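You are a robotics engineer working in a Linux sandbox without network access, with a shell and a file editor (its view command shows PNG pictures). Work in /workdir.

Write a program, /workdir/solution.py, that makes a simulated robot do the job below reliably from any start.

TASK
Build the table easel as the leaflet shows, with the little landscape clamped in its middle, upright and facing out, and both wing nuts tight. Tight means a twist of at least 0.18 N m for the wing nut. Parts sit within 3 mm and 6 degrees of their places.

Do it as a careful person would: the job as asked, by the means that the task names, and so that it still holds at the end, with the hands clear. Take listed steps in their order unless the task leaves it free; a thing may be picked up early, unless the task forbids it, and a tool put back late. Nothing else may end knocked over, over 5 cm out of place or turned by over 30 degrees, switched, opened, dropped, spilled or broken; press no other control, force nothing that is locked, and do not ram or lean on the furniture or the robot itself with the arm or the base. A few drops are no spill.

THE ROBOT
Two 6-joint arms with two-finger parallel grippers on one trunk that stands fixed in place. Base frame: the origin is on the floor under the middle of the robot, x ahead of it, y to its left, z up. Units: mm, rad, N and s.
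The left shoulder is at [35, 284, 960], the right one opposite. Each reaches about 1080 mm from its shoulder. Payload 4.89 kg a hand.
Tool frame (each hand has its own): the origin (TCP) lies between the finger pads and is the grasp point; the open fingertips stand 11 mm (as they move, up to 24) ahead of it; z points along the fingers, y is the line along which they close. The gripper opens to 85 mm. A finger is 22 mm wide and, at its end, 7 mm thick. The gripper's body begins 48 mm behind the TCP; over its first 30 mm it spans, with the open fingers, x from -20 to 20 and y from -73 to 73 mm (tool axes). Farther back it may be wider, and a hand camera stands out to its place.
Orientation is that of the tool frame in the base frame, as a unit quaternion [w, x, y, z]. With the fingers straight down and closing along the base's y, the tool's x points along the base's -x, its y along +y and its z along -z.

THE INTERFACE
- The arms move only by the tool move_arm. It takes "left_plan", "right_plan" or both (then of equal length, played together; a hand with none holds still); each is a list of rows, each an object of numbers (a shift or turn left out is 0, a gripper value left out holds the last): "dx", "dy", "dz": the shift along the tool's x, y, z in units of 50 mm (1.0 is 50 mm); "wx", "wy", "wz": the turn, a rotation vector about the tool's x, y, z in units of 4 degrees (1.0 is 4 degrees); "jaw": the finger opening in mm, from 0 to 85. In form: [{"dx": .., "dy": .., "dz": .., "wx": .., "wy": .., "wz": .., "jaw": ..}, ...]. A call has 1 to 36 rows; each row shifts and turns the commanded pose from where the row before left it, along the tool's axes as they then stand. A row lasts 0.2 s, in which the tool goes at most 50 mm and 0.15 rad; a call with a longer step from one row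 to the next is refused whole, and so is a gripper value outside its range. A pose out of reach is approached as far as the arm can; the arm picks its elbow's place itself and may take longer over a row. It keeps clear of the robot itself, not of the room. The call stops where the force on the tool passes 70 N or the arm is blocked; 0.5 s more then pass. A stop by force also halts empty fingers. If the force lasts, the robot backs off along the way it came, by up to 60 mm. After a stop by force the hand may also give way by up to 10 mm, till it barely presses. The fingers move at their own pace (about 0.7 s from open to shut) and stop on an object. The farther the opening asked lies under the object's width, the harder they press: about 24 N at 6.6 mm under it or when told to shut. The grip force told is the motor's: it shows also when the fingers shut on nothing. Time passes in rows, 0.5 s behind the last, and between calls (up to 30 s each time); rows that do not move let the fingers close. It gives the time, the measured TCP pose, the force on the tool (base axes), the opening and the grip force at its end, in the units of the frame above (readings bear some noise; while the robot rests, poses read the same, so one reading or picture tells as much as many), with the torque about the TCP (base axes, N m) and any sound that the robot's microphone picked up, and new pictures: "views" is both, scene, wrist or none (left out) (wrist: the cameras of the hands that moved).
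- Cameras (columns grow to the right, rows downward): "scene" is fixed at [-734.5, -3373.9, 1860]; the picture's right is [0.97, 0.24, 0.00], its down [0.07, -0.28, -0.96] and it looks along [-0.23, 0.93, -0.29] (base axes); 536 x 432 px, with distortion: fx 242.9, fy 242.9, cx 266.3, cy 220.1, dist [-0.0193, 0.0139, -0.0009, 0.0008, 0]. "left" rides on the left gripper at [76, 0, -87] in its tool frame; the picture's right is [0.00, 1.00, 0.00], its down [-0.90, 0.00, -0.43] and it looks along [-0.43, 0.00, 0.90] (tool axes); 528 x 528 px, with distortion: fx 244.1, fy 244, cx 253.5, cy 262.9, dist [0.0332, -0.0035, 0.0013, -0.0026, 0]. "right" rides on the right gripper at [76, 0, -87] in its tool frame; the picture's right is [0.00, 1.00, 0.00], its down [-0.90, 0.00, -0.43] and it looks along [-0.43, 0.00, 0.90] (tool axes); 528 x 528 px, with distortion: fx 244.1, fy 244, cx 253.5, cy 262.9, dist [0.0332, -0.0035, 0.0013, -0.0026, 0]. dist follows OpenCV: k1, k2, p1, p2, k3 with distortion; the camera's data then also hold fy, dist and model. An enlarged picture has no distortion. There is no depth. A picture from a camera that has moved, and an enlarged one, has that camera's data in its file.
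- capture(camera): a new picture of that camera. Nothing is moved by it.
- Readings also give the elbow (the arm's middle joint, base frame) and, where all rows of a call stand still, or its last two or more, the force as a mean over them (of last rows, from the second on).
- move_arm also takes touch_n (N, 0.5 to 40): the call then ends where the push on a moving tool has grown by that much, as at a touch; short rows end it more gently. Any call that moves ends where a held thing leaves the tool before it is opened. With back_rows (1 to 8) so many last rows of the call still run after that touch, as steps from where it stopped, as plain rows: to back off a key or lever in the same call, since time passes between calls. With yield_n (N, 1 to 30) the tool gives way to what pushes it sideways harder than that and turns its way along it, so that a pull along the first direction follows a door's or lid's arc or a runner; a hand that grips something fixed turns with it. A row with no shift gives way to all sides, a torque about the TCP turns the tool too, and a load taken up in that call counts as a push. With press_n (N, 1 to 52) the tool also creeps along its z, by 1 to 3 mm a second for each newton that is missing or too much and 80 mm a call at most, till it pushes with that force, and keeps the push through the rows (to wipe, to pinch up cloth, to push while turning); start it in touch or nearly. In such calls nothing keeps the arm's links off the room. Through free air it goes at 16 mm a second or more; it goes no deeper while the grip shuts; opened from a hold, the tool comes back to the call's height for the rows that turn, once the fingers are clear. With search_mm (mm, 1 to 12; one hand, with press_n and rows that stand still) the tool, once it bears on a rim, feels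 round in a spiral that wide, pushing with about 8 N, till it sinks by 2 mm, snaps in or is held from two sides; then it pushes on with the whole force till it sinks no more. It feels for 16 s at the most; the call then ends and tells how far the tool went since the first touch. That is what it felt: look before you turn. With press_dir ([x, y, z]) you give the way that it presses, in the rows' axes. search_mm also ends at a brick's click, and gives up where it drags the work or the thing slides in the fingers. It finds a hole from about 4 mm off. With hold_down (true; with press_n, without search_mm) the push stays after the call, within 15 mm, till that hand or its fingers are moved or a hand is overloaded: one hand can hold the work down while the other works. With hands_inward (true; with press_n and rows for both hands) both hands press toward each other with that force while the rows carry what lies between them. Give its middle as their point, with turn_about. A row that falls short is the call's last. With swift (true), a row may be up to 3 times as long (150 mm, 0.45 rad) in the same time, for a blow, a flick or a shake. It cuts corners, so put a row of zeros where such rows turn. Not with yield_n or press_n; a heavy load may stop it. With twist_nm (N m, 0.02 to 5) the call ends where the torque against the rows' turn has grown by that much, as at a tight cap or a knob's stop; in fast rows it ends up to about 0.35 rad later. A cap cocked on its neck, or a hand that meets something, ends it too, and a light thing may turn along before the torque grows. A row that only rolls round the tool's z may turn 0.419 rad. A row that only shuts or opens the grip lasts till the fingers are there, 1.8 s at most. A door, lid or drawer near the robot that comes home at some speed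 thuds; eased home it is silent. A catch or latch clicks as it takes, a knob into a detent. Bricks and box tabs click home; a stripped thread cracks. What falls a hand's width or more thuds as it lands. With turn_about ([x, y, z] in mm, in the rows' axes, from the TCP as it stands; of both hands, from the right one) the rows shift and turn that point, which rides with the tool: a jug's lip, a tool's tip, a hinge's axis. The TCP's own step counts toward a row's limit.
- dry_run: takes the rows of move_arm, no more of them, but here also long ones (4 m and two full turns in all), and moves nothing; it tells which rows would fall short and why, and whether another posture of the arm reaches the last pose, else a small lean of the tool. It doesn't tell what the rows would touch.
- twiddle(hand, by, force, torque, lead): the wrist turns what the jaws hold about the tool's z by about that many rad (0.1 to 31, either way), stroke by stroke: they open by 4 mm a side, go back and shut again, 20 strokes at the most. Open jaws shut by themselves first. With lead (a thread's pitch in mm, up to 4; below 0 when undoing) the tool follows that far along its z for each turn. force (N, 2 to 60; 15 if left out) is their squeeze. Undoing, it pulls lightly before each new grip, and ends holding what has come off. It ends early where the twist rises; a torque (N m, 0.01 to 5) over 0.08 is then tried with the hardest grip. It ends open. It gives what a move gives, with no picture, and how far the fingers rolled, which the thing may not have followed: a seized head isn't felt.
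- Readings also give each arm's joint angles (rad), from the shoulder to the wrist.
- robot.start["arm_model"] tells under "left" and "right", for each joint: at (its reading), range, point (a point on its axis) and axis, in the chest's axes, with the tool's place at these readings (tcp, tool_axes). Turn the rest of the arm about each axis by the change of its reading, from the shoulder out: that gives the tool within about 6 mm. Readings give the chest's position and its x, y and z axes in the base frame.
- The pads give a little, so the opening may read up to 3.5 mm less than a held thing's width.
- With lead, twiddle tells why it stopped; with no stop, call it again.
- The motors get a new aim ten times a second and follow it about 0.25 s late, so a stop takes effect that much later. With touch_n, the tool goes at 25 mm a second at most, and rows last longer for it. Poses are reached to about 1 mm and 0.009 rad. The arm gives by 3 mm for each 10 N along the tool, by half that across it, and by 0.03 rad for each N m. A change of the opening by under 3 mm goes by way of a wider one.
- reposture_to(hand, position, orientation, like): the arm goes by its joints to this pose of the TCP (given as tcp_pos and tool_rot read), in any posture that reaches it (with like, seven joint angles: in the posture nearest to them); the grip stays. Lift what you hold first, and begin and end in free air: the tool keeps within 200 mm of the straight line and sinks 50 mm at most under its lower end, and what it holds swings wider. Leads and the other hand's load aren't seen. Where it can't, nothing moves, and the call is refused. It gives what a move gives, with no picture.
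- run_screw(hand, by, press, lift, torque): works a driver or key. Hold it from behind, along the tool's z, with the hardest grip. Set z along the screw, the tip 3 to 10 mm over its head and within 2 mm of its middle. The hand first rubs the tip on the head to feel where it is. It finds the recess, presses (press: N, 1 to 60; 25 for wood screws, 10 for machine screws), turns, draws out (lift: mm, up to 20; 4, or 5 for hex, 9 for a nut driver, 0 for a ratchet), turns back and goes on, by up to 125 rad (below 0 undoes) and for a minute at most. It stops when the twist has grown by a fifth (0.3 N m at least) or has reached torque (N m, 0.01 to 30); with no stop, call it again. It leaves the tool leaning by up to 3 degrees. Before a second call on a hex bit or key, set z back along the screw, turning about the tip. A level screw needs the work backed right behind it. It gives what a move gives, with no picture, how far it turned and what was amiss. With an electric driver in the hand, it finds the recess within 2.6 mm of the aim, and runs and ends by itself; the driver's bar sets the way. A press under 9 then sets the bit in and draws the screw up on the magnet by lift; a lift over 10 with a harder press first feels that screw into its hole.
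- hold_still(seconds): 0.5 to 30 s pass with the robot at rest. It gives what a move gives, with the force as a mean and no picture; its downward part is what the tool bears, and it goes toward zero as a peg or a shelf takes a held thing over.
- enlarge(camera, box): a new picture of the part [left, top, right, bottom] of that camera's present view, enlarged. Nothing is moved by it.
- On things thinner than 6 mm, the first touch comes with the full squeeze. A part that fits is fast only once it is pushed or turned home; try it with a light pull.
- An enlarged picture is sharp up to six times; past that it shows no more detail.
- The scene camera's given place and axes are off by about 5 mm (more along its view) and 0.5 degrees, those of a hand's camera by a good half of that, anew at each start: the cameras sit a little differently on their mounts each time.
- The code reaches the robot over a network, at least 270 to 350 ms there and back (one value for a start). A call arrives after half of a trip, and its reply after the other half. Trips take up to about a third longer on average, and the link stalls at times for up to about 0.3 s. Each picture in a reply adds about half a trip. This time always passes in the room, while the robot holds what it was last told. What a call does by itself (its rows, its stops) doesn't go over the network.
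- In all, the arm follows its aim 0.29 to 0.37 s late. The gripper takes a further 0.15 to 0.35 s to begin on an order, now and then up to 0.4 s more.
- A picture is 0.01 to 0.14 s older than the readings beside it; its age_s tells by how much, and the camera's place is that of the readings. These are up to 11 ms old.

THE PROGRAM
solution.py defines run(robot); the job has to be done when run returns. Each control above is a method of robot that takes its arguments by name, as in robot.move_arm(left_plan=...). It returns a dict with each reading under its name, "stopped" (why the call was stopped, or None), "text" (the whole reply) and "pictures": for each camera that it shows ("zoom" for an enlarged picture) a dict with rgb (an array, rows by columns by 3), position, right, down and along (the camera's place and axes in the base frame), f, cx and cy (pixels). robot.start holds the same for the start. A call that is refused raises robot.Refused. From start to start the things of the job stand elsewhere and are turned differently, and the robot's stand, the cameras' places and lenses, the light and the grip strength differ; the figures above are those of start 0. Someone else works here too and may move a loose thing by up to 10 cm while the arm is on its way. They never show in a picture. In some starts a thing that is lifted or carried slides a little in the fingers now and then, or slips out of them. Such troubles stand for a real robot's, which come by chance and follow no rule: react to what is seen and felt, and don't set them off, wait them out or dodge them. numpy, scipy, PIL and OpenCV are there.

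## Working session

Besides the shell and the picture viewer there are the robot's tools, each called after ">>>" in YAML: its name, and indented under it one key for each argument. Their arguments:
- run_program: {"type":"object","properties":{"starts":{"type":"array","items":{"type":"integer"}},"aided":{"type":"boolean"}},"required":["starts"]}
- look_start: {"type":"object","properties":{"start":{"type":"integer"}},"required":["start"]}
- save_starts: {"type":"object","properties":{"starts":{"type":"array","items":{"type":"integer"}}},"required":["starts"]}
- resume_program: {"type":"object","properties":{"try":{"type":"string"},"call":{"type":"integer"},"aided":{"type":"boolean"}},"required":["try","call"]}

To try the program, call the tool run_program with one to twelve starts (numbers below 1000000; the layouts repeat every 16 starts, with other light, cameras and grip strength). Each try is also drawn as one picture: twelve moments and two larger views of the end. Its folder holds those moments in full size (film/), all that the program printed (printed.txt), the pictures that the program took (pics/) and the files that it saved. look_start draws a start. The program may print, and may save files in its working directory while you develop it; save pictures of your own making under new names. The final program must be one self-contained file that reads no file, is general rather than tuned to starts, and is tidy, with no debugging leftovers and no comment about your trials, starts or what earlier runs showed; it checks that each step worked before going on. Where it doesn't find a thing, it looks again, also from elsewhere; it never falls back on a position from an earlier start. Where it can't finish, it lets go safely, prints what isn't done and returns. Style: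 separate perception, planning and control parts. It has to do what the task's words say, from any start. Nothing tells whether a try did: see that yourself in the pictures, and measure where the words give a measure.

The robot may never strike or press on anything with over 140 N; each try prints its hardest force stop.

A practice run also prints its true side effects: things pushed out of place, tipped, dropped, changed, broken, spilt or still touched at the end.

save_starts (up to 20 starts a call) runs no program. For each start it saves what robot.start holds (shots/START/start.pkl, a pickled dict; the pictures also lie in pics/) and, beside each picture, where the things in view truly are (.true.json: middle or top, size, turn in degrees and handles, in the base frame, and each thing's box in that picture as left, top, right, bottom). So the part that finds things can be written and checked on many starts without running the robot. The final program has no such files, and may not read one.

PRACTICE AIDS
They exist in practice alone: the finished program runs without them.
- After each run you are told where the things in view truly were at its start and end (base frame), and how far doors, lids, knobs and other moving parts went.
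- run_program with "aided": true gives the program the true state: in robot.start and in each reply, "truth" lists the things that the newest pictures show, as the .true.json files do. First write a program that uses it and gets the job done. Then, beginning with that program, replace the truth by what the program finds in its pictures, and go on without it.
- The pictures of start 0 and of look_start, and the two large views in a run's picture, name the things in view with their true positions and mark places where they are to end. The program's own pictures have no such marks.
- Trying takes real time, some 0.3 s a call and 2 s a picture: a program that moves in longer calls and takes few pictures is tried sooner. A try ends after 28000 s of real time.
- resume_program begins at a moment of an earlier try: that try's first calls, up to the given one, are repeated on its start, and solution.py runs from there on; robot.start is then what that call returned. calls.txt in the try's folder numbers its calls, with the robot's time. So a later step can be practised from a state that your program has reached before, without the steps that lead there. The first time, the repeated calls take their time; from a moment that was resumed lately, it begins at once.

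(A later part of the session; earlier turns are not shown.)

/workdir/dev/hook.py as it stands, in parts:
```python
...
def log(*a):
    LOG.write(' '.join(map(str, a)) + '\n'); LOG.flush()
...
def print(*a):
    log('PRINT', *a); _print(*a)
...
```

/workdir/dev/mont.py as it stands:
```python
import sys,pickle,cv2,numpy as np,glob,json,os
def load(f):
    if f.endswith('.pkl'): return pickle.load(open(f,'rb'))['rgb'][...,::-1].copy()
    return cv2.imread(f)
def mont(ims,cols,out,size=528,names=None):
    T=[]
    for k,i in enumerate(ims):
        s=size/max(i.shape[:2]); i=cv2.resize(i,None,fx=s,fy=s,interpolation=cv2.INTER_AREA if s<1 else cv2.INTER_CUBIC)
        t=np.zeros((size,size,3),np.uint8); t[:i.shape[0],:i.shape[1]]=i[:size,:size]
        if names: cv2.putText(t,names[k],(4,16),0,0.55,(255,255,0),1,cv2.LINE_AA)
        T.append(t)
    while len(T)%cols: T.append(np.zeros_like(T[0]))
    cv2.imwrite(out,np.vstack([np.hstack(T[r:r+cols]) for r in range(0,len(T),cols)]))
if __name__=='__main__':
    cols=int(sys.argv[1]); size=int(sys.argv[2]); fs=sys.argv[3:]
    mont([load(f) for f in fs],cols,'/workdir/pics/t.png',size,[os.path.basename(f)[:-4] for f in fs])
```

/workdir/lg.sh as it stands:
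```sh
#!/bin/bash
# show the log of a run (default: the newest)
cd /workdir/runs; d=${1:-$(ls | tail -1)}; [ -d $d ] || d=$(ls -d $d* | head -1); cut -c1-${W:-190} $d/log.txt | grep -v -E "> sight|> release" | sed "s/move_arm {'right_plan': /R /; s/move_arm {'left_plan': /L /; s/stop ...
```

```bash
cd /workdir && W=200 ./lg.sh 026_start3 | awk '/next_carry.*nut/{f=1} f' | grep -v EXTRA | grep -n -E "^>|^<|PRINT|TWIST [0-9]|fit nut|fit upright|fit rail" | cut -c1-150 | head -70
```

```text
1:< next_carry cpu 1 nut right cost 0.0 slant 0 open 31.0 
2:> approach nut
4: fit nut moved [-0.5 -1.1 0. 0. 0. -0.6] agree 0.89 vs truth [0.1 -0.5 -0. ] yaw -0.5 tilt 0.0/0
5:> grasp nut
10:> insert
13: fit nut moved [-0.2 -0.4 0.2 -0. -0.5 0.1] agree 0.90 vs truth [-1.1 0.1 -0.2] yaw 0.3 tilt 0.7/1
15: fit rail moved [-0.2 -1.7 0.1 0.1 0. 0.3] agree 0.80 vs truth [-0.8 0.5 -0.5] yaw 0.2 tilt 0.1/0
16: fit upright moved [-0. -0. -0. 0.2 -0.7 -0. ] agree 0.59 vs truth [0.6 -1.6 -1.6] yaw 0.1 tilt 0.9/0
17: fit upright moved [0. 0. -0. -0.1 0.6 0. ] agree 0.27 vs truth [1.2 1.3 -1.6] yaw 0.1 tilt 0.6/0
64: fit nut moved [0.1 0. 0.1 -0. -0.3 -0.2] agree 0.91 vs truth [-1.4 -0.4 -0.1] yaw -0.2 tilt 0.3/0
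66: fit rail moved [-0.3 -0.3 0.1 0.1 0. -0.1] agree 0.82 vs truth [-0.8 -0.5 -0.5] yaw 0.1 tilt 0.2/0
67: fit upright moved [-0. 0. -0. 0. -0.2 -0. ] agree 0.42 vs truth [1.1 -2.2 -0.6] yaw 0.0 tilt 1.1/0
68: fit upright moved [0. 0. 0. -0.1 0. -0. ] agree 0.47 vs truth [1.3 1.2 -1.6] yaw 0.1 tilt 0.6/0
115: fit nut moved [0.1 0. 0.1 0. -0.2 0.1] agree 0.89 vs truth [-1.2 -0.1 -0.8] yaw 0.1 tilt 0.3/0
117: fit rail moved [-0.6 -0. 0. 0.1 0. -0. ] agree 0.78 vs truth [-1. 0. -0.5] yaw -0.0 tilt 0.3/0
118: fit upright moved [-0. 0. 0. -0. -0. -0.] agree 0.40 vs truth [1. -2.4 -0.6] yaw -0.1 tilt 1.1/0
119: fit upright moved [0. 0. -0. 0.1 0. 0. ] agree 0.59 vs truth [1.3 1.1 -1.6] yaw -0.0 tilt 0.7/0
166: fit nut moved [0.1 -0. 0.1 -0. -0.1 -0.1] agree 0.90 vs truth [-1.2 0.3 -0.1] yaw 0.1 tilt 0.4/1
168: fit rail moved [-0.5 0. 0. 0.1 0. -0.1] agree 0.80 vs truth [-0.6 -0.5 -0.4] yaw -0.2 tilt 0.4/0
169: fit upright moved [0. 0. 0. -0.2 0.3 -0. ] agree 0.53 vs truth [0.8 -1.7 -0.6] yaw -0.1 tilt 0.8/0
170: fit upright moved [0. 0. -0. 0. -0. -0.] agree 0.50 vs truth [1.6 1.1 -1.7] yaw 0.0 tilt 0.7/0
217: fit nut moved [0.1 0. 0.1 -0. -0. -0. ] agree 0.91 vs truth [-0.7 0.3 -0.6] yaw -0.3 tilt 0.0/1
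219: fit rail moved [-0.2 -0.1 0.1 0.1 0. -0. ] agree 0.76 vs truth [-0.7 -0.2 -0.4] yaw -0.2 tilt 0.4/0
220: fit upright moved [-0. 0. -0. 0. -0.1 -0. ] agree 0.48 vs truth [1. -1.9 -0.7] yaw -0.1 tilt 0.9/0
221: fit upright moved [0. 0. 0. -0. 0. 0.] agree 0.46 vs truth [1.6 1.4 -1.7] yaw -0.0 tilt 0.7/0
268: fit nut moved [0.1 -0. 0.1 0. -0.1 0.1] agree 0.90 vs truth [-1.3 -0.1 -0. ] yaw -0.4 tilt 0.2/1
270: fit rail moved [-0.2 -0.1 0.1 0.1 0. 0.1] agree 0.76 vs truth [-0.8 0.1 -0.4] yaw -0.2 tilt 0.5/0
271: fit upright moved [-0. -0. -0. 0.2 -0.6 -0. ] agree 0.53 vs truth [1.7 -3.2 -1.7] yaw -0.2 tilt 1.6/0
272: fit upright moved [0. 0. 0. 0. 0. 0.] agree 0.53 vs truth [1.6 1.5 -1.7] yaw -0.1 tilt 0.7/0
319:PRINT the nut does not go in
320:> insert
322: fit nut moved [0.1 -0. 0.1 -0. -0. 0. ] agree 0.89 vs truth [-0.9 -0.2 0.5] yaw -0.1 tilt 0.1/1
324: fit rail moved [-0.1 0.2 0.1 0.1 0. 0. ] agree 0.69 vs truth [-0.6 -0.7 -0.3] yaw -0.1 tilt 0.6/0
325: fit upright moved [-0. 0. -0. 0.1 0. 0. ] agree 0.52 vs truth [1.9 -3.1 -0.8] yaw -0.2 tilt 1.5/0
326: fit upright moved [0. 0. 0. -0. 0.1 0. ] agree 0.41 vs truth [1.5 1.7 -0.7] yaw -0.1 tilt 0.8/0
366: fit nut moved [-0. -0. 0.2 0. 0.4 0.5] agree 0.92 vs truth [-0.7 -0.4 0.2] yaw 0.2 tilt 0.4/2
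369: fit rail moved [1.5 -0.1 0.1 0.1 -0. 0.3] agree 0.75 vs truth [-1.4 0.3 -0.3] yaw 0.1 tilt 0.7/0
370: fit upright moved [-0. 0. -0. -0.1 -0.2 0. ] agree 0.57 vs truth [2. -3.1 -0.8] yaw -0.2 tilt 1.7/0
371: fit upright moved [-0. 0. 0. 0. -0.2 0. ] agree 0.57 vs truth [0.8 1.7 -0.7] yaw -0.1 tilt 0.6/0
394:> fasten
399:PRINT the nut is not on its stud
400:> relocate nut
404:< find cpu 0 []
405:< next_carry cpu 2 nut right cost 0.0 slant 0 open 31.0 
406:> approach nut
408: fit nut moved [-1.2 0.3 0. 0. 0. 1.9] agree 0.91 vs truth [0.3 -0.4 -0. ] yaw -0.6 tilt 0.0/0
409:> grasp nut
414:> insert
417: fit nut moved [0.2 -0.3 -0. -0.1 -0.2 6.4] agree 0.89 vs truth [-1.1 0.5 -1.1] yaw -0.4 tilt 0.3/0
420: fit rail moved [-0.5 0.6 -0. 0. -0. 0.1] agree 0.80 vs truth [-1.1 -0.3 -0.3] yaw 0.8 tilt 0.7/0
421: fit upright moved [-0. 0. -0. -0.3 -0.1 -0. ] agree 0.00 vs truth [0.7 -3.6 -1.8] yaw 0.4 tilt 1.8/0
422: fit upright moved [-0. 0. 0. -0.7 -0.6 -0. ] agree 0.68 vs truth [-0.5 0.3 -1.7] yaw 0.5 tilt 0.6/0
431:> fasten
469: TWIST 0.35 height 0.2
473:> mount nut
474:< next_carry cpu 1 None
475:> relocate nut
478:< find cpu 0 [nut]
486:< find cpu 7 [nut]
487:PRINT the nut is lost
488:> relocate nut
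491:< find cpu 0 [nut]
501:< find cpu 6 [nut]
502:PRINT the nut is lost
503:> relocate nut
506:< find cpu 0 [nut]
516:< find cpu 6 [nut]
517:PRINT the nut is lost
518:> relocate nut
522:< find cpu 0 []
```

```bash
cd /workdir && W=200 ./lg.sh 026_start3 | awk '/next_carry.*nut/{f=1} f' | grep -v EXTRA | sed -n '10,34p' | cut -c1-170; ls runs/026_start3/ov_2[5-9]* runs/026_start3/ov_3*| tr '\n' ' '; echo; W=200 ./lg.sh 026_start6 | awk '/next_carry.*nut/{f=1} f' | grep -v EXTRA | grep -n -E "^> (ins|fas)|^<|PRINT|TWIST [0-9]|fit nut|fit upright" | cut -c1-150 | head -44
```

```text
> insert
 #197 t598 R 36} tcp [526.3 -534.3 1088.2] F [-0.1 -0.2 0.4] T [-2. 3. 3.] gap 14.8 
 #198 t602 R 14} tcp [532.7 -457.1 1047. ] F [0.6 0.2 0.4] T [-1. -4. 1.] gap 14.8 
 fit nut moved [-0.2 -0.4 0.2 -0. -0.5 0.1] agree 0.90 vs truth [-1.1 0.1 -0.2] yaw 0.3 tilt 0.7/1
 fit base moved [0.4 0.7 0. 0. 0. -0.1] agree 0.74 vs truth [0.1 0.7 -0.4] yaw 0.1 tilt 0.0/0
 fit rail moved [-0.2 -1.7 0.1 0.1 0. 0.3] agree 0.80 vs truth [-0.8 0.5 -0.5] yaw 0.2 tilt 0.1/0
 fit upright moved [-0. -0. -0. 0.2 -0.7 -0. ] agree 0.59 vs truth [0.6 -1.6 -1.6] yaw 0.1 tilt 0.9/0
 fit upright moved [0. 0. -0. -0.1 0.6 0. ] agree 0.27 vs truth [1.2 1.3 -1.6] yaw 0.1 tilt 0.6/0
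 #201 t606 R 3} tcp [535.9 -462.4 1024.6] F [0. 0.7 0.1] T [0. -2. -3.] gap 14.8 
 #202 t608 hold_still {seconds: 1.0} tcp [535.8 -462.4 1024.7] F [-0.1 -0.1 -1. ] T [-1. -2. 1.] gap 14.8 
 #203 t609 R 1} tcp [536. -462.4 1022.4] F [0.8 0. -0.1] T [0. -2. 1.] gap 14.8 
 #204 t611 R 10, touch_n: 2.0} tcp [536.1 -463.6 1019. ] F [0.5 0.5 0.8] T [-5. 2. 3.] gap 14.8 row7: TOUCH 
 #205 t616 R 20} tcp [536.1 -462.7 1018.9] F [-1. -0.4 4.8] T [1. 4. 3.] gap 14.8 
 #206 t618 R 1} tcp [537.2 -462.9 1021.7] F [-0.5 0.1 -0.2] T [2. 2. 2.] gap 14.8 
 #207 t619 hold_still {seconds: 1.0} tcp [537.1 -462.9 1021.5] F [0.1 0. 0.3] T [0. 1. -3.] gap 14.8 
 #208 t621 R 1} tcp [535.9 -462.5 1024.7] F [0.3 0.5 0.3] T [-2. 1. -2.] gap 14.8 
 #209 t625 R 15} tcp [535.6 -461. 1022.7] F [0.6 -0.1 -0.8] T [-2. 3. 0.] gap 14.8 
 #210 t626 R 1} tcp [535.5 -460.9 1026.1] F [0.3 -0.3 0.2] T [-3. -1. 0.] gap 14.8 
 #211 t627 R 1} tcp [535.2 -462.1 1023.1] F [0.1 -0.2 0.3] T [-3. -2. -4.] gap 14.8 
 #212 t630 R 11, touch_n: 2.0} tcp [534.8 -462. 1019.2] F [0.4 -0.2 0.8] T [1. 0. 2.] gap 14.8 row8: TOUCH 
 #213 t631 R 1} tcp [535.2 -462. 1022. ] F [1.1 0. -0.4] T [2. 1. -5.] gap 14.8 
 #214 t632 R 1} tcp [536.8 -460.6 1022.9] F [-0.4 -1.1 -0.5] T [-2. -4. -2.] gap 14.8 
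 #215 t634 R 10, touch_n: 2.0} tcp [538.4 -460.9 1019.3] F [1.4 0. 1.1] T [-1. 3. 1.] gap 14.8 row6: TOUCH 
 #216 t636 R 1} tcp [537.8 -461.9 1022.2] F [-1.2 -1. -0.3] T [2. 1. -1.] gap 14.8 
 #217 t637 R 1} tcp [535.5 -463.2 1023. ] F [-0.4 0.6 -0.7] T [-1. 2. -2.] gap 14.8 
runs/026_start3/ov_296_0.jpg runs/026_start3/ov_296_1.jpg runs/026_start3/ov_344_0.jpg runs/026_start3/ov_344_1.jpg runs/026_start3/ov_392_0.jpg runs/026_start3/ov_392_1.jpg 
1:< next_carry cpu 6 nut right cost 0.5 slant 0 open 31.0 
4: fit nut moved [-0.7 -0.3 0. 0. 0. 2.3] agree 0.89 vs truth [0.5 -0.5 0.6] yaw 0.2 tilt 0.0/0
10:> insert
13: fit nut moved [-0.3 0.5 0.3 0.1 -0.2 -0.1] agree 0.91 vs truth [-0.2 0.6 0.2] yaw -0.3 tilt 0.1/0
16: fit upright moved [-0. 0. 0. -0.2 -0.1 -0. ] agree 0.00 vs truth [0.8 -0.2 0.1] yaw -0.3 tilt 0.1/0
17: fit upright moved [0. -0. 0. -0.2 0.1 -0.1] agree 0.76 vs truth [-0.1 -0.5 0.1] yaw -0.3 tilt 0.4/0
26:> fasten
66: TWIST 0.38 height 0.0
71:< next_carry cpu 3 nut right cost 1.7 slant 12 open 31.0 RELAY [507.2 -40.1 719.9]
74: fit nut moved [-0.7 -1.4 0. 0. 0. 0.4] agree 0.88 vs truth [-0. -0.8 0.6] yaw -0.1 tilt 0.0/0
82: fit nut moved [0.4 0.4 -0.2 -0.1 -0.2 -0.8] agree 0.68 vs truth [-0. -0.2 -0.4] yaw -0.7 tilt 0.5/0
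83: fit nut moved [0.9 0.4 0.3 -0.1 -0.2 -0.8] agree 0.68 vs truth [0.2 0.2 0.1] yaw -0.7 tilt 0.5/0
84: fit nut moved [2.2 0.4 1.7 -0.1 -0. -0.7] agree 0.68 vs truth [0.8 1.4 1.5] yaw -0.7 tilt 0.5/0
89: fit nut moved [0.3 -0.3 0. 0. 0. -0.6] agree 0.89 vs truth [-0.4 -1. 0.6] yaw -0.6 tilt 0.0/0
90:< next_carry cpu 1 nut right cost 0.7 slant 0 open 31.0 
93: fit nut moved [0.8 0. 0. 0. 0. 0.3] agree 0.87 vs truth [-0. -0.3 0.6] yaw -0.3 tilt 0.0/0
99:> insert
102: fit nut moved [-0.2 -0.5 0.1 -0.1 0.5 0.5] agree 0.90 vs truth [-0.3 -0. 0.6] yaw 0.4 tilt 0.5/1
105: fit upright moved [-0. -0. -0. 0.3 -0.2 -0. ] agree 0.60 vs truth [2.7 0.4 -0. ] yaw 1.9 tilt 0.5/0
106: fit upright moved [0.1 0.1 -0. -0.6 1. 0.1] agree 0.23 vs truth [0.5 2.2 0. ] yaw 1.9 tilt 1.6/0
153: fit nut moved [-0.3 0. 0.2 0. 0.4 -0.3] agree 0.89 vs truth [0.4 -0.2 0.2] yaw 0.0 tilt 0.3/0
156: fit upright moved [-0. 0. -0. 0.1 -0.4 0. ] agree 0.43 vs truth [3.8 -0.1 -0.1] yaw 2.0 tilt 0.9/0
157: fit upright moved [0. 0. -0. -0.1 0.3 -0. ] agree 0.22 vs truth [0.1 2.5 -0. ] yaw 2.0 tilt 1.9/0
204: fit nut moved [-0.2 -0.1 0.2 -0. 0.1 0. ] agree 0.87 vs truth [1. -0.3 0.5] yaw -0.1 tilt 0.1/1
207: fit upright moved [-0. 0. -0. 0.1 0.1 0. ] agree 0.49 vs truth [3.9 0.2 -0.1] yaw 2.1 tilt 0.8/0
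208: fit upright moved [0. 0. 0. -0.1 -0. -0. ] agree 0.30 vs truth [0.1 2.4 -0.1] yaw 2.0 tilt 1.9/0
255: fit nut moved [-0.2 0. 0.2 -0. 0.1 0.2] agree 0.90 vs truth [1. -0.5 1.2] yaw -0.8 tilt 0.5/1
258: fit upright moved [-0. 0. -0. -0. 0. 0.] agree 0.44 vs truth [4.9 0.2 -0.2] yaw 2.2 tilt 0.8/0
259: fit upright moved [0. 0. 0. -0.4 -0.2 0. ] agree 0.17 vs truth [-0.2 1.5 -0.1] yaw 2.0 tilt 2.1/0
306: fit nut moved [-0.1 -0. 0.2 0. 0. -0.2] agree 0.89 vs truth [0.4 -0.1 1. ] yaw -1.1 tilt 0.2/1
309: fit upright moved [-0. 0. -0. -0.1 -0. 0.1] agree 0.49 vs truth [4.8 0. -0.2] yaw 2.2 tilt 0.8/0
310: fit upright moved [0. -0. -0. 0.3 0.1 -0. ] agree 0.33 vs truth [-0.1 2.1 -0.2] yaw 2.0 tilt 2.0/0
357: fit nut moved [-0.1 0. 0.1 0. 0.1 0.1] agree 0.88 vs truth [1.2 -0.2 1. ] yaw -0.7 tilt 0.5/1
360: fit upright moved [-0. 0. -0. 0. 0. 0.] agree 0.50 vs truth [4.9 0.1 -0.3] yaw 2.2 tilt 0.8/0
361: fit upright moved [-0. 0. 0. -0.6 -0.3 -0. ] agree 0.17 vs truth [-0.6 0.5 -0.2] yaw 2.0 tilt 2.3/0
408:PRINT the nut does not go in
409:> insert
411: fit nut moved [-0. 0. 0.2 -0. -0. 0.8] agree 0.92 vs truth [0.5 0.3 1.2] yaw -0.3 tilt 0.3/1
414: fit upright moved [0. 0. -0. -0. 0.1 0. ] agree 0.47 vs truth [5. 0.4 -0.3] yaw 2.2 tilt 0.7/0
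415: fit upright moved [0. 0. 0. -0.3 -0.1 -0. ] agree 0.36 vs truth [-0.9 -0. -0.3] yaw 1.9 tilt 2.6/0
462: fit nut moved [-0.1 0. 0. -0. -0. -0.1] agree 0.88 vs truth [0.3 0.4 0.9] yaw -0.5 tilt 0.2/1
465: fit upright moved [-0. 0. -0. -0. -0.2 0. ] agree 0.48 vs truth [4. 0.1 -0.4] yaw 2.1 tilt 0.9/0
466: fit upright moved [0. -0. -0. 0.2 -0.1 -0. ] agree 0.34 vs truth [-0.7 0.1 -0.3] yaw 1.9 tilt 2.3/0
506: fit nut moved [0.1 -0.2 0.2 -0.1 0.4 4.6] agree 0.63 vs truth [0.6 -0.5 0.4] yaw 0.0 tilt 0.1/9
```

```bash
cd /workdir && ls runs/026_start6/ov_2* | tr '\n' ' '; ls runs/026_start3/ov_2* | tr '\n' ' '; a=$(ls runs/026_start6/ov_2*_1.jpg | tail -1); python3 dev/mont.py 2 600 runs/026_start3/ov_200_0.jpg runs/026_start3/ov_200_1.jpg ${a/_1.jpg/_0.jpg} $a
```

```text
runs/026_start6/ov_204_0.jpg runs/026_start6/ov_206_0.jpg runs/026_start6/ov_214_0.jpg runs/026_start6/ov_214_1.jpg runs/026_start6/ov_262_0.jpg runs/026_start6/ov_262_1.jpg runs/026_start3/ov_200_0.jpg runs/026_start3/ov_200_1.jpg runs/026_start3/ov_248_0.jpg runs/026_start3/ov_248_1.jpg runs/026_start3/ov_296_0.jpg runs/026_start3/ov_296_1.jpg 
```

View /workdir/pics/t.png

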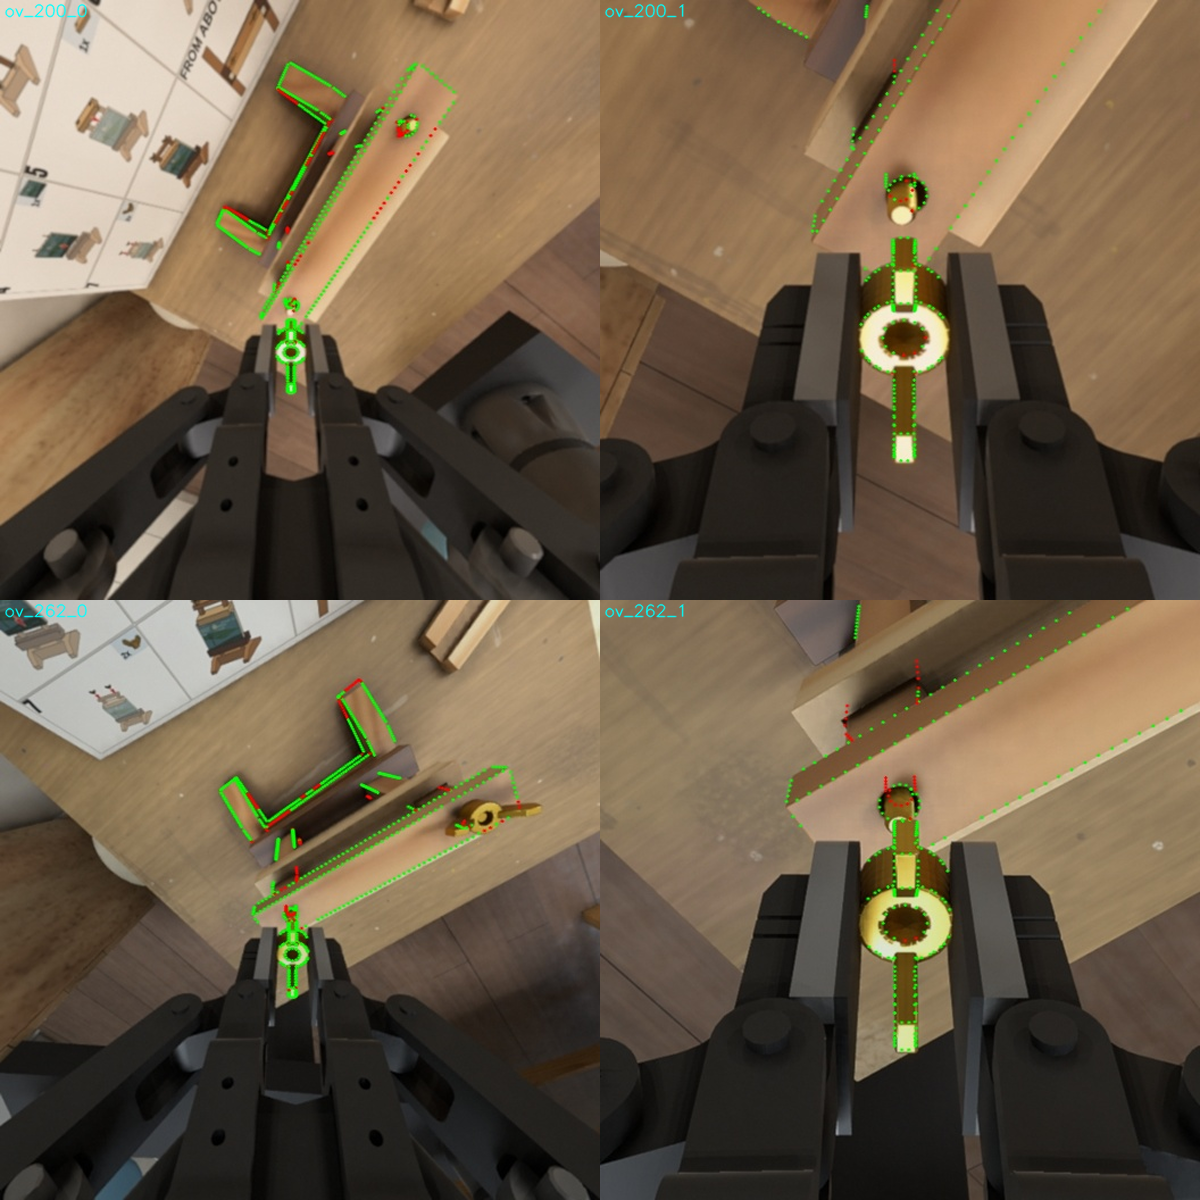

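```bash
cd /workdir && W=200 ./lg.sh 026_start3 | awk '/next_carry.*nut/{f=1} f' | grep -v EXTRA | sed -n '384,404p;473,480p;518,530p' | cut -c1-150; grep "fit base" runs/026_start3/log.txt | cut -c1-140 | tail -12; grep "fit base" runs/026_start6/log.txt | cut -c1-140 | tail -16 | head -8
```

```text
 #543 t1205 R 1} tcp [535. -478.4 1021.7] F [0.4 0.4 -1.6] T [4. -1. 4.] gap 14.8 
 #544 t1206 R 1} tcp [536.2 -477.8 1021.8] F [-0.3 1.2 -0.8] T [0. -2. -1.] gap 14.8 
 #545 t1208 R 10, touch_n: 2.0} tcp [537.1 -477.1 1018.8] F [0.1 -0.8 0.3] T [2. 0. -2.] gap 14.8 row6: TOUCH 
 #546 t1209 R 1} tcp [537. -477.1 1021.8] F [0.3 0.5 -0.9] T [1. 1. 1.] gap 14.8 
 #547 t1210 R 1} tcp [536.3 -479. 1021.5] F [0. -0.2 -0.2] T [-2. 6. 3.] gap 14.8 
 #548 t1214 R 10, touch_n: 2.0} tcp [535.3 -479.5 1014.6] F [-0.2 0.2 0.2] T [-2. 1. -2.] gap 14.8 row10: TOUCH 
 #549 t1219 R 20} tcp [536.3 -479.8 1013.3] F [4.3 -0.4 1.9] T [-1. -7. 0.] gap 14.8 
 #550 t1220 R 1} tcp [534.8 -478.8 1014.3] F [1.2 -0.4 -4.2] T [1. -1. 3.] gap 14.8 
 #551 t1222 hold_still {seconds: 1.0} tcp [534.9 -478.9 1016.1] F [0.2 0. -0.9] T [0. 2. -2.] gap 14.8 
 #552 t1223 R 1} tcp [534.8 -478.6 1014.8] F [0.5 0.5 0.3] T [-2. 4. 1.] gap 14.8 
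> fasten
 #553 t1227 R 9} [54.0] tcp [535.3 -477.5 1018.7] F [-0.5 0. 0.1] T [-2. 2. -2.] gap 53.7 heard: thud
 #554 t1229 R 1} [0.0] tcp [535.4 -477.5 1018.7] F [-0.1 0.8 0.1] T [2. 0. 0.] gap 0.2 
 #555 t1231 R 1} [54.0] tcp [535.4 -477.5 1018.7] F [0.1 0.3 0.3] T [0. 0. -4.] gap 54.9 
 #556 t1233 R 6} tcp [536.1 -477.9 1061.5] F [-0.6 0. 0.9] T [-3. -1. -1.] gap 54.9 
PRINT the nut is not on its stud
> relocate nut
 #557 t1236 R 4} tcp [541.4 -523.4 1049.9] F [-0.2 -0.2 0.1] T [2. -1. -1.] gap 54.9 
 #559 t1245 R 35} tcp [613.1 -526.7 937.9] F [0.4 0.1 0.4] T [-2. 2. -1.] gap 54.9 
 put nut [630.9 -474.3 728.9] yaw 164 lean 0
< find cpu 0 []
> mount nut
< next_carry cpu 1 None
> relocate nut
 #618 t1410 R 7} tcp [630. -479. 1051.8] F [1.3 0.2 -0.6] T [0. -2. 4.] gap 54.1 
 #620 t1414 R 8} tcp [633.3 -344.6 907.4] F [-0.4 0.4 0.9] T [1. 0. -2.] gap 54.1 
< find cpu 0 [nut]
 #622 t1418 R 8} tcp [597.8 -424.3 929.3] F [-0.6 0. 0.4] T [0. 1. 0.] gap 54.1 
 #624 t1423 R 13} tcp [607.1 -537.2 958. ] F [0.4 0.4 -0.3] T [2. 2. -2.] gap 54.1 
> relocate nut
 #676 t1625 R 33} tcp [366.9 -535.8 1093. ] F [0. -0.1 -0.3] T [-3. 0. 1.] gap 54.1 
 #678 t1634 R 35} tcp [609.4 -535.6 935.2] F [0. 1.1 0.3] T [6. -1. 0.] gap 54.1 
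 put nut [630.7 -474.1 728.9] yaw 163 lean 0
< find cpu 0 []
< next_carry cpu 1 None
> relocate nut
 #680 t1638 R 6} tcp [625.7 -476.2 1049.5] F [-0.1 -0.5 -0.3] T [2. -3. 2.] gap 54.1 
 #682 t1644 R 18} tcp [629.2 -396.9 936.6] F [-0.7 -0.3 -0.5] T [-3. 2. -1.] gap 54.1 
< find cpu 0 [nut]
 #684 t1648 R 8} tcp [599.8 -424.7 931.2] F [0.2 0.3 0.9] T [3. 1. 0.] gap 54.1 
 #686 t1653 R 13} tcp [607.1 -536.8 958.1] F [0.5 -0.1 0.4] T [2. 0. -1.] gap 54.1 
 #688 t1661 R 28} tcp [469.4 -424.2 931.1] F [0.4 0.7 -0.2] T [0. 2. 3.] gap 54.1 
    fit base moved [ 0.  -0.4 -0.   0.   0.   0. ] agree 0.80 vs truth [-0.7  1.1 -0.4] yaw 0.2 tilt 0.0/0
    fit base moved [ 0.4  0.7  0.   0.   0.  -0.1] agree 0.74 vs truth [ 0.1  0.7 -0.4] yaw 0.1 tilt 0.0/0
    fit base moved [ 0.2  0.4 -0.   0.   0.  -0. ] agree 0.73 vs truth [ 0.5  0.5 -0.4] yaw 0.0 tilt 0.0/0
    fit base moved [ 0.1 -0.1 -0.   0.   0.  -0.1] agree 0.69 vs truth [ 0.4  0.4 -0.4] yaw -0.1 tilt 0.0/0
    fit base moved [-0.   0.3 -0.   0.   0.   0. ] agree 0.75 vs truth [ 0.7  0.4 -0.5] yaw -0.0 tilt 0.0/0
    fit base moved [-0.1  0.1 -0.   0.   0.  -0. ] agree 0.70 vs truth [ 0.8  0.5 -0.5] yaw -0.1 tilt 0.0/0
    fit base moved [-0.1 -0.  -0.   0.   0.  -0.1] agree 0.73 vs truth [ 0.7  0.6 -0.5] yaw -0.1 tilt 0.0/0
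    fit base moved [-0. -0. -0.  0.  0. -0.] agree 0.80 vs truth [ 0.7  0.6 -0.5] yaw -0.1 tilt 0.0/0
    fit base moved [ 0.6 -1.1 -0.   0.   0.  -0.5] agree 0.39 vs truth [ 1.7 12.  -0.5] yaw -0.7 tilt 0.1/0
    fit base moved [12.3 -2.8 -0.   0.   0.  -0. ] agree 0.76 vs truth [ 1.   0.2 -0.5] yaw -0.2 tilt 0.1/0
    fit base moved [-0.  -2.1  0.   0.   0.  -0.1] agree 0.34 vs truth [ 2.9 12.1 -0.5] yaw -1.3 tilt 0.1/0
    fit base moved [11.6 -6.3  0.   0.   0.   1.6] agree 0.90 vs truth [-0.3  0.1 -0.5] yaw 0.5 tilt 0.1/0
    fit base moved [ 0.8  0.2 -0.   0.   0.  -0.1] agree 0.95 vs truth [ 0.5 -0.7  0.1] yaw -0.5 tilt 0.0/0
    fit base moved [0.  0.1 0.  0.  0.  0.1] agree 0.81 vs truth [ 0.6 -0.6  0.1] yaw -0.4 tilt 0.0/0
    fit base moved [-0.2 -0.1  0.   0.   0.  -0.1] agree 0.90 vs truth [ 0.4 -0.5  0.1] yaw -0.4 tilt 0.0/0
    fit base moved [0.2 0.  0.  0.  0.  0. ] agree 0.85 vs truth [ 0.5 -0.6  0.1] yaw -0.4 tilt 0.0/0
    fit base moved [-0.6  0.1  0.1  0.   0.   0.1] agree 0.86 vs truth [ 0.2 -0.1  0.2] yaw -0.3 tilt 0.0/0
    fit base moved [ 1.   0.7 -0.   0.   0.   0.2] agree 0.77 vs truth [2.4 0.6 0.2] yaw 1.9 tilt 0.0/0
    fit base moved [ 0.2  0.2 -0.1  0.   0.   0.1] agree 0.78 vs truth [2.6 0.6 0.1] yaw 2.0 tilt 0.0/0
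    fit base moved [ 0.1  0.2 -0.   0.   0.   0.1] agree 0.78 vs truth [2.8 0.7 0.1] yaw 2.1 tilt 0.0/0
```

```bash
cd /workdir && W=200 ./lg.sh 026_start1 | grep -v EXTRA | grep -E "^>|^<|PRINT|put|fit upright" | cut -c1-150 | head -32 | tail -22; ls runs/026_start1/pics/*.png | tail -3; ls runs/026_start3/pics/*.png | tail -8; python3 dev/mont.py 2 600 $(ls runs/026_start1/pics/*.png | tail -2) $(ls runs/026_start3/pics/*.png | tail -11 | head -2)
```

```text
 put nut [826.9 73.7 729.5] yaw 32 lean 0
< find cpu 56 []
> mount upright
< next_carry cpu 3 upright right cost 0.8 slant 35 open 36 
> approach upright
 fit upright moved [-0.7 0. 0.6 0. 0. 0. ] agree 0.78 vs truth [0.3 0.1 -0.1] yaw -0.3 tilt 90.0/90
> grasp upright
> insert
 fit upright moved [-0.5 -0.5 0. -0.3 0. -0. ] agree 0.92 vs truth [0.2 -0.4 -0.4] yaw -0.4 tilt 13.5/14
> enter
> lower
> leave
 fit upright moved [-0. -0.1 0.2 0.3 -0.1 0. ] agree 0.91 vs truth [-0.1 -0.9 0.3] yaw -0.5 tilt 0.3/0
 fit upright moved [-0.1 -0. 0.6 0.2 -0.1 0. ] agree 0.91 vs truth [-0.2 -1. 0.7] yaw -0.5 tilt 0.2/0
 fit upright moved [-0.2 -0. 0.7 0.2 -0.1 0. ] agree 0.91 vs truth [-0.3 -1.1 0.8] yaw -0.5 tilt 0.2/0
> mount upright
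< next_carry cpu 1 upright right cost 2.2 slant 35 open 36 
> approach upright
 fit upright moved [-16.2 0. -0.9 -0. 0.6 0. ] agree 0.56 vs truth [-44.3 -45.9 -0.1] yaw 0.5 tilt 90.0/90
< next_carry cpu 1 None
> relocate upright
 fit upright moved [-0.5 1.9 -0.5 -0.7 -0.4 -0.3] agree 0.24 vs truth [-69. 87.1 -0.4] yaw -0.8 tilt 0.8/0
runs/026_start1/pics/089_right.png
runs/026_start1/pics/091_right.png
runs/026_start1/pics/093_right.png
runs/026_start3/pics/780_right.png
runs/026_start3/pics/782_right.png
runs/026_start3/pics/784_right.png
runs/026_start3/pics/787_right.png
runs/026_start3/pics/789_right.png
runs/026_start3/pics/791_right.png
runs/026_start3/pics/793_right.png
runs/026_start3/pics/796_right.png
```

View /workdir/pics/t.png

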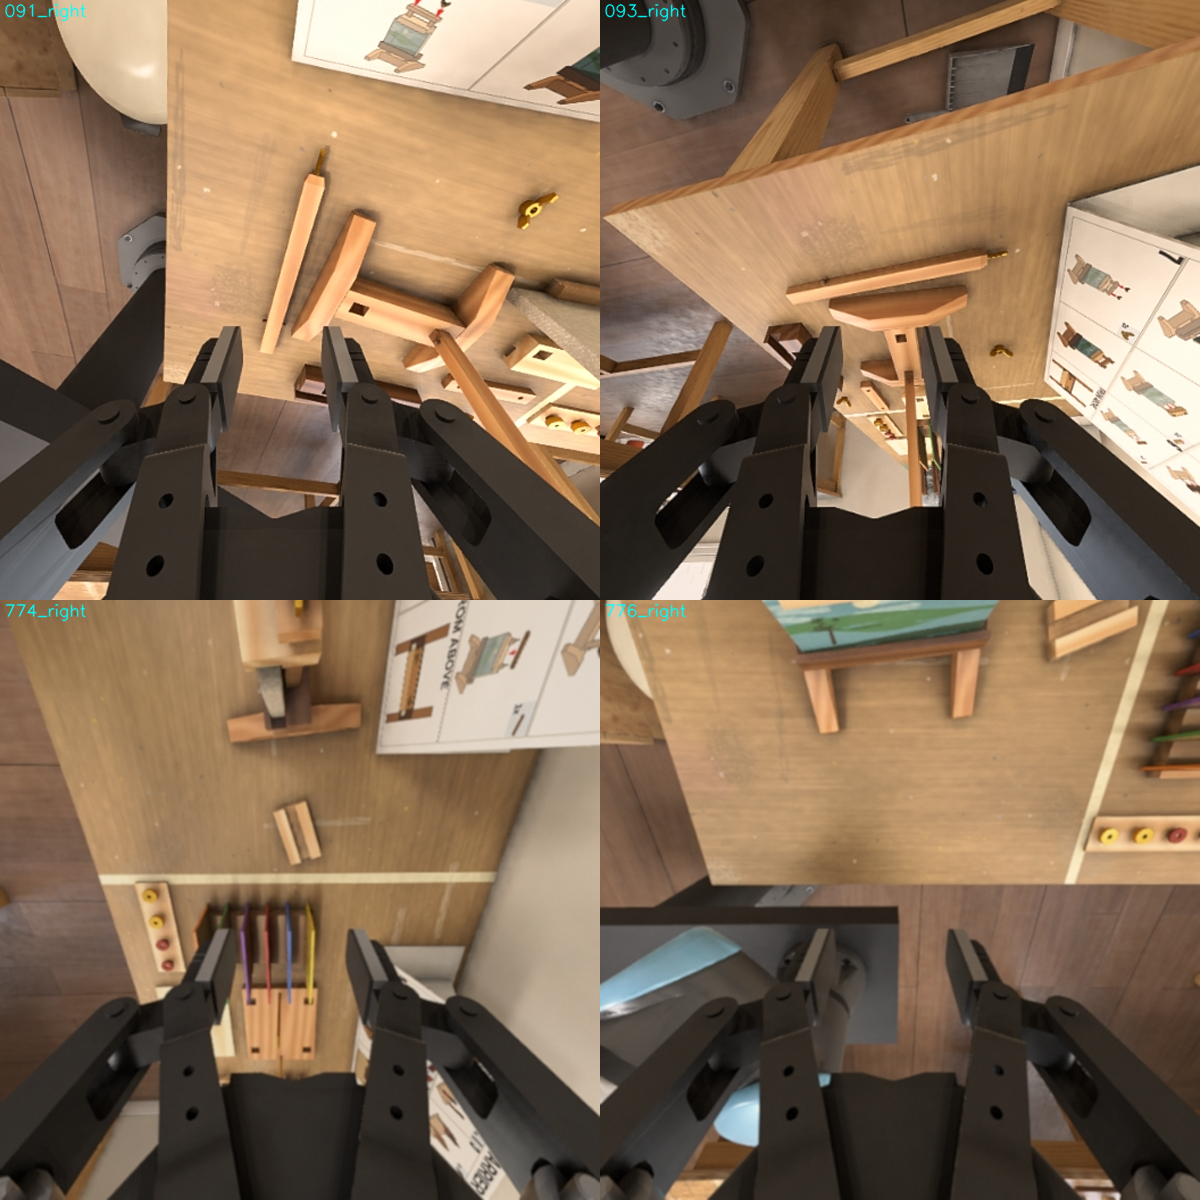

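```bash
cd /workdir && cat > dev/n1.py <<'E'
import re,glob,sys
for f in sorted(glob.glob('runs/02[46]_start*/log.txt') if len(sys.argv)<2 else glob.glob('runs/%s*/log.txt'%sys.argv[1])):
    L=open(f).read().split('\n'); out=[]
    def v(l,k): return [float(x) for x in re.search(k+r' \[([^\]]*)\]',l).group(1).split()]
    C=[l for l in L if l.startswith('  #') or l.startswith('> fasten')]
    for i,l in enumerate(C):
        if "'touch_n': 2.0" in l and i+4<len(C) and "plan': 20}" in C[i+1] and 'hold_still' in C[i+3]:
            ok=any(x.startswith('> fasten') for x in C[i+4:i+6])
            out.append('%s tap %.1f turned %.1f F%s pull %.1f %s'%('OK ' if ok else 'no ',v(l,'tcp')[2],v(C[i+1],'tcp')[2],v(C[i+1],'F'),v(C[i+3],'tcp')[2],v(C[i+3],'F')[2]))
    print(f.split('/')[1]); 
    for o in (out if len(out)<6 else out[:2]+[o for o in out[2:] if o.startswith('OK') or float(o.split()[2])<float(out[0].split()[2])-1]): print('   ',o)
E
python3 dev/n1.py
```

```text
024_start12
    OK  tap 1017.5 turned 1016.8 F[0.3, 0.2, 0.8] pull 1018.5 -3.4
    no  tap 1018.4 turned 1018.4 F[1.3, 0.1, 3.5] pull 1021.8 -0.7
    OK  tap 1018.3 turned 1015.9 F[0.4, -0.9, -2.6] pull 1018.1 -5.5
024_start14
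    OK  tap 1015.5 turned 1014.5 F[0.5, -0.9, 3.4] pull 1015.6 -3.9
    OK  tap 1015.6 turned 1014.7 F[0.1, 0.0, -0.5] pull 1015.9 -5.7
024_start15
    OK  tap 1015.3 turned 1014.4 F[-0.1, -0.9, -0.6] pull 1016.3 -4.0
    OK  tap 1018.6 turned 1016.3 F[-0.1, -0.3, -2.6] pull 1017.8 -5.9
024_start2
    OK  tap 1016.8 turned 1015.8 F[0.9, 0.2, 2.2] pull 1015.9 -3.1
    OK  tap 1015.2 turned 1014.1 F[-0.9, 0.1, 3.3] pull 1015.0 -4.1
026_start0
    OK  tap 1016.6 turned 1015.9 F[1.2, 0.9, 2.5] pull 1016.0 -4.7
    no  tap 1018.7 turned 1018.6 F[0.5, 0.4, 5.4] pull 1021.5 -0.6
    OK  tap 1016.5 turned 1015.6 F[0.4, 0.5, 2.5] pull 1015.8 -5.8
026_start1
026_start10
026_start11
026_start13
    no  tap 1017.5 turned 1017.4 F[-0.9, 0.3, 5.0] pull 1020.6 -0.1
    OK  tap 1015.4 turned 1014.4 F[0.8, 0.6, 3.3] pull 1016.2 -3.9
    OK  tap 1018.2 turned 1017.2 F[-0.7, 0.0, -0.3] pull 1018.5 -5.9
026_start3
    no  tap 1019.0 turned 1018.9 F[-1.0, -0.4, 4.8] pull 1021.5 0.3
    no  tap 1019.1 turned 1018.9 F[-1.3, -0.2, 4.7] pull 1021.0 -0.2
    no  tap 1014.9 turned 1015.4 F[5.0, -0.1, 3.4] pull 1018.0 0.4
    OK  tap 1014.6 turned 1013.3 F[4.3, -0.4, 1.9] pull 1016.1 -0.9
    OK  tap 1015.6 turned 1015.2 F[1.2, 0.0, 2.2] pull 1015.7 -4.6
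026_start4
    OK  tap 1017.3 turned 1016.6 F[-0.3, -0.2, 2.8] pull 1017.1 -4.4
    OK  tap 1018.5 turned 1016.3 F[-0.1, 0.4, 0.8] pull 1017.3 -5.6
026_start5
    OK  tap 1016.3 turned 1015.2 F[-0.7, 0.0, 2.0] pull 1016.1 -3.8
    OK  tap 1018.1 turned 1015.9 F[-0.5, 0.7, 0.4] pull 1017.0 -5.4
026_start6
    OK  tap 1020.4 turned 1018.1 F[0.1, 0.8, -0.1] pull 1019.9 -3.8
    no  tap 1019.9 turned 1020.0 F[0.3, -0.7, 1.7] pull 1020.9 0.1
    no  tap 1015.8 turned 1013.7 F[-2.5, -1.0, -1.3] pull 1017.0 1.0
    no  tap 1018.5 turned 1017.0 F[1.3, -1.2, 4.1] pull 1020.0 -1.2
    no  tap 1017.4 turned 1016.2 F[-0.4, 0.4, 2.4] pull 1018.1 0.0
    OK  tap 1015.2 turned 1014.5 F[-0.4, 0.3, 3.1] pull 1015.5 -6.0
026_start7
    no  tap 1018.1 turned 1018.0 F[-0.6, -0.9, 4.5] pull 1021.0 -0.2
    no  tap 1018.2 turned 1018.1 F[-0.3, -0.3, 4.0] pull 1021.1 -0.4
    OK  tap 1016.2 turned 1015.4 F[0.0, 0.6, 2.6] pull 1016.5 -3.3
    OK  tap 1018.2 turned 1015.7 F[-1.4, 1.5, -0.5] pull 1017.1 -5.7
026_start8
    OK  tap 1016.3 turned 1015.1 F[-0.5, 0.3, 2.7] pull 1015.5 -4.1
    no  tap 1018.4 turned 1018.3 F[0.2, 0.1, 4.7] pull 1020.8 -0.7
    OK  tap 1016.3 turned 1015.7 F[0.8, 0.3, 0.3] pull 1017.0 -6.6
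026_start9
    OK  tap 1016.8 turned 1015.9 F[1.1, 0.1, 2.8] pull 1017.7 -4.1
    no  tap 1018.3 turned 1018.2 F[0.2, -0.1, 5.4] pull 1021.5 -0.1
    OK  tap 1017.0 turned 1016.0 F[-0.2, -0.2, 0.0] pull 1018.3 -6.8
```

```bash
cd /workdir && W=200 ./lg.sh 026_start0 | awk '/next_carry.*rail/{f=1} /next_carry.*nut/{f=0} f' | grep -v -E "EXTRA|fit (base|upright|clamp)" | cut -c1-165 | head -44 | grep -v "R [0-9]*} tcp.*gap 40"
```

```text
< next_carry cpu 4 rail right cost 0.0 slant 0 open 40 
> approach rail
 #121 t355 R 36} [40.0] tcp [708.6 -215.7 872.3] F [0.1 -0.3 -0.3] T [1. 0. 1.] gap 40.4 
 fit rail moved [-0.1 -3.7 -0. 0. 0. -0.3] agree 0.06 vs truth [12.4 68.6 -0.3] yaw -3.7 tilt 0.0/0
> relocate rail
 fit rail moved [0. 0. 0. 0. 0. 0.] agree 0.00 vs truth [-2.3 331.9 250.2] yaw 8.1 tilt 0.0/0
 put rail [691.9 -292.5 726.7] yaw 132 lean 0
< find cpu 1 []
< next_carry cpu 4 rail right cost 0.0 slant 0 open 40 
> approach rail
 #128 t380 R 25} [40.0] tcp [692.5 -291.8 790. ] F [-0.6 0.3 1.2] T [-1. 1. 3.] gap 40.4 
 fit rail moved [0.7 -0.7 0.2 0. 0. 0.1] agree 0.93 vs truth [-1. 0.5 -0.1] yaw 0.3 tilt 0.0/0
> grasp rail
 #131 t384 R 9, touch_n: 5.0} tcp [691.8 -293. 744.7] F [0.1 -0.3 0.1] T [-1. -2. -3.] gap 40.4 
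 #132 t386 R 1} [0.0] tcp [691.7 -293. 744.7] F [-0.3 0.8 0. ] T [-1. -1. -1.] gap 24.2 
 #133 t388 R 5} tcp [691.4 -293. 785.3] F [-0.3 0.2 -0.2] T [-1. -3. 1.] gap 24.2 
> insert
 #134 t394 R 36} tcp [783.2 -130.8 979.3] F [0.8 -0.5 -0.8] T [7. 0. -3.] gap 0.0 row23: the held thing left the tool; the commanded pose is now t
PRINT the rail slipped out of the fingers
 truth rail [781.0, -163.0, 727.0] yaw 25.0 tilt 0 foot 720.0
> recover
 #136 t396 R 1} [40.0] tcp [782.9 -130.8 980. ] F [0.2 -0.4 -0.4] T [1. -1. 0.] gap 39.8 
> relocate rail
 #137 t398 R 5} tcp [801.6 -127.1 968.3] F [-0.2 0.2 -0.2] T [-2. 2. -2.] gap 39.8 
 #139 t403 R 13} tcp [789.3 -264.3 915.3] F [0.4 0. -0.3] T [1. -2. -1.] gap 39.8 
 fit rail moved [0. 0. -0. -0. 0. -0.] agree 0.00 vs truth [-90.3 202.9 250.2] yaw -64.9 tilt 0.0/0
 put rail [779.7 -163.9 726.7] yaw 25 lean 0
< find cpu 1 []
< next_carry cpu 4 rail right cost 0.0 slant 0 open 40 
> approach rail
 #141 t413 R 14} [40.0] tcp [778.6 -164.6 789.5] F [0. -0.2 -0.6] T [0. 1. 1.] gap 39.8 
 fit rail moved [0.4 1. 0.2 0. 0. 0.1] agree 0.95 vs truth [-1.3 0.1 -0.1] yaw 0.3 tilt 0.0/0
> grasp rail
 #143 t414 R 1} tcp [779.4 -163.5 781.4] F [-0.6 0.3 -0.2] T [0. 1. 0.] gap 39.8 
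 #144 t417 R 9, touch_n: 5.0} tcp [779.9 -162.6 744.8] F [-0.1 0. 0.3] T [0. 2. 2.] gap 39.8 
 #145 t419 R 1} [0.0] tcp [779.7 -161.5 745. ] F [-1. -0.1 0.5] T [2. -4. 1.] gap 24.0 
 #146 t421 R 6} tcp [780. -163.3 783.5] F [0. 0. 0.] T [-4. 0. -2.] gap 0.0 row6: the held thing left the tool; the commanded pose is now the measu
PRINT the rail slipped out of the fingers
 truth rail [781.0, -163.0, 727.0] yaw 25.0 tilt 0 foot 720.0
> recover
```

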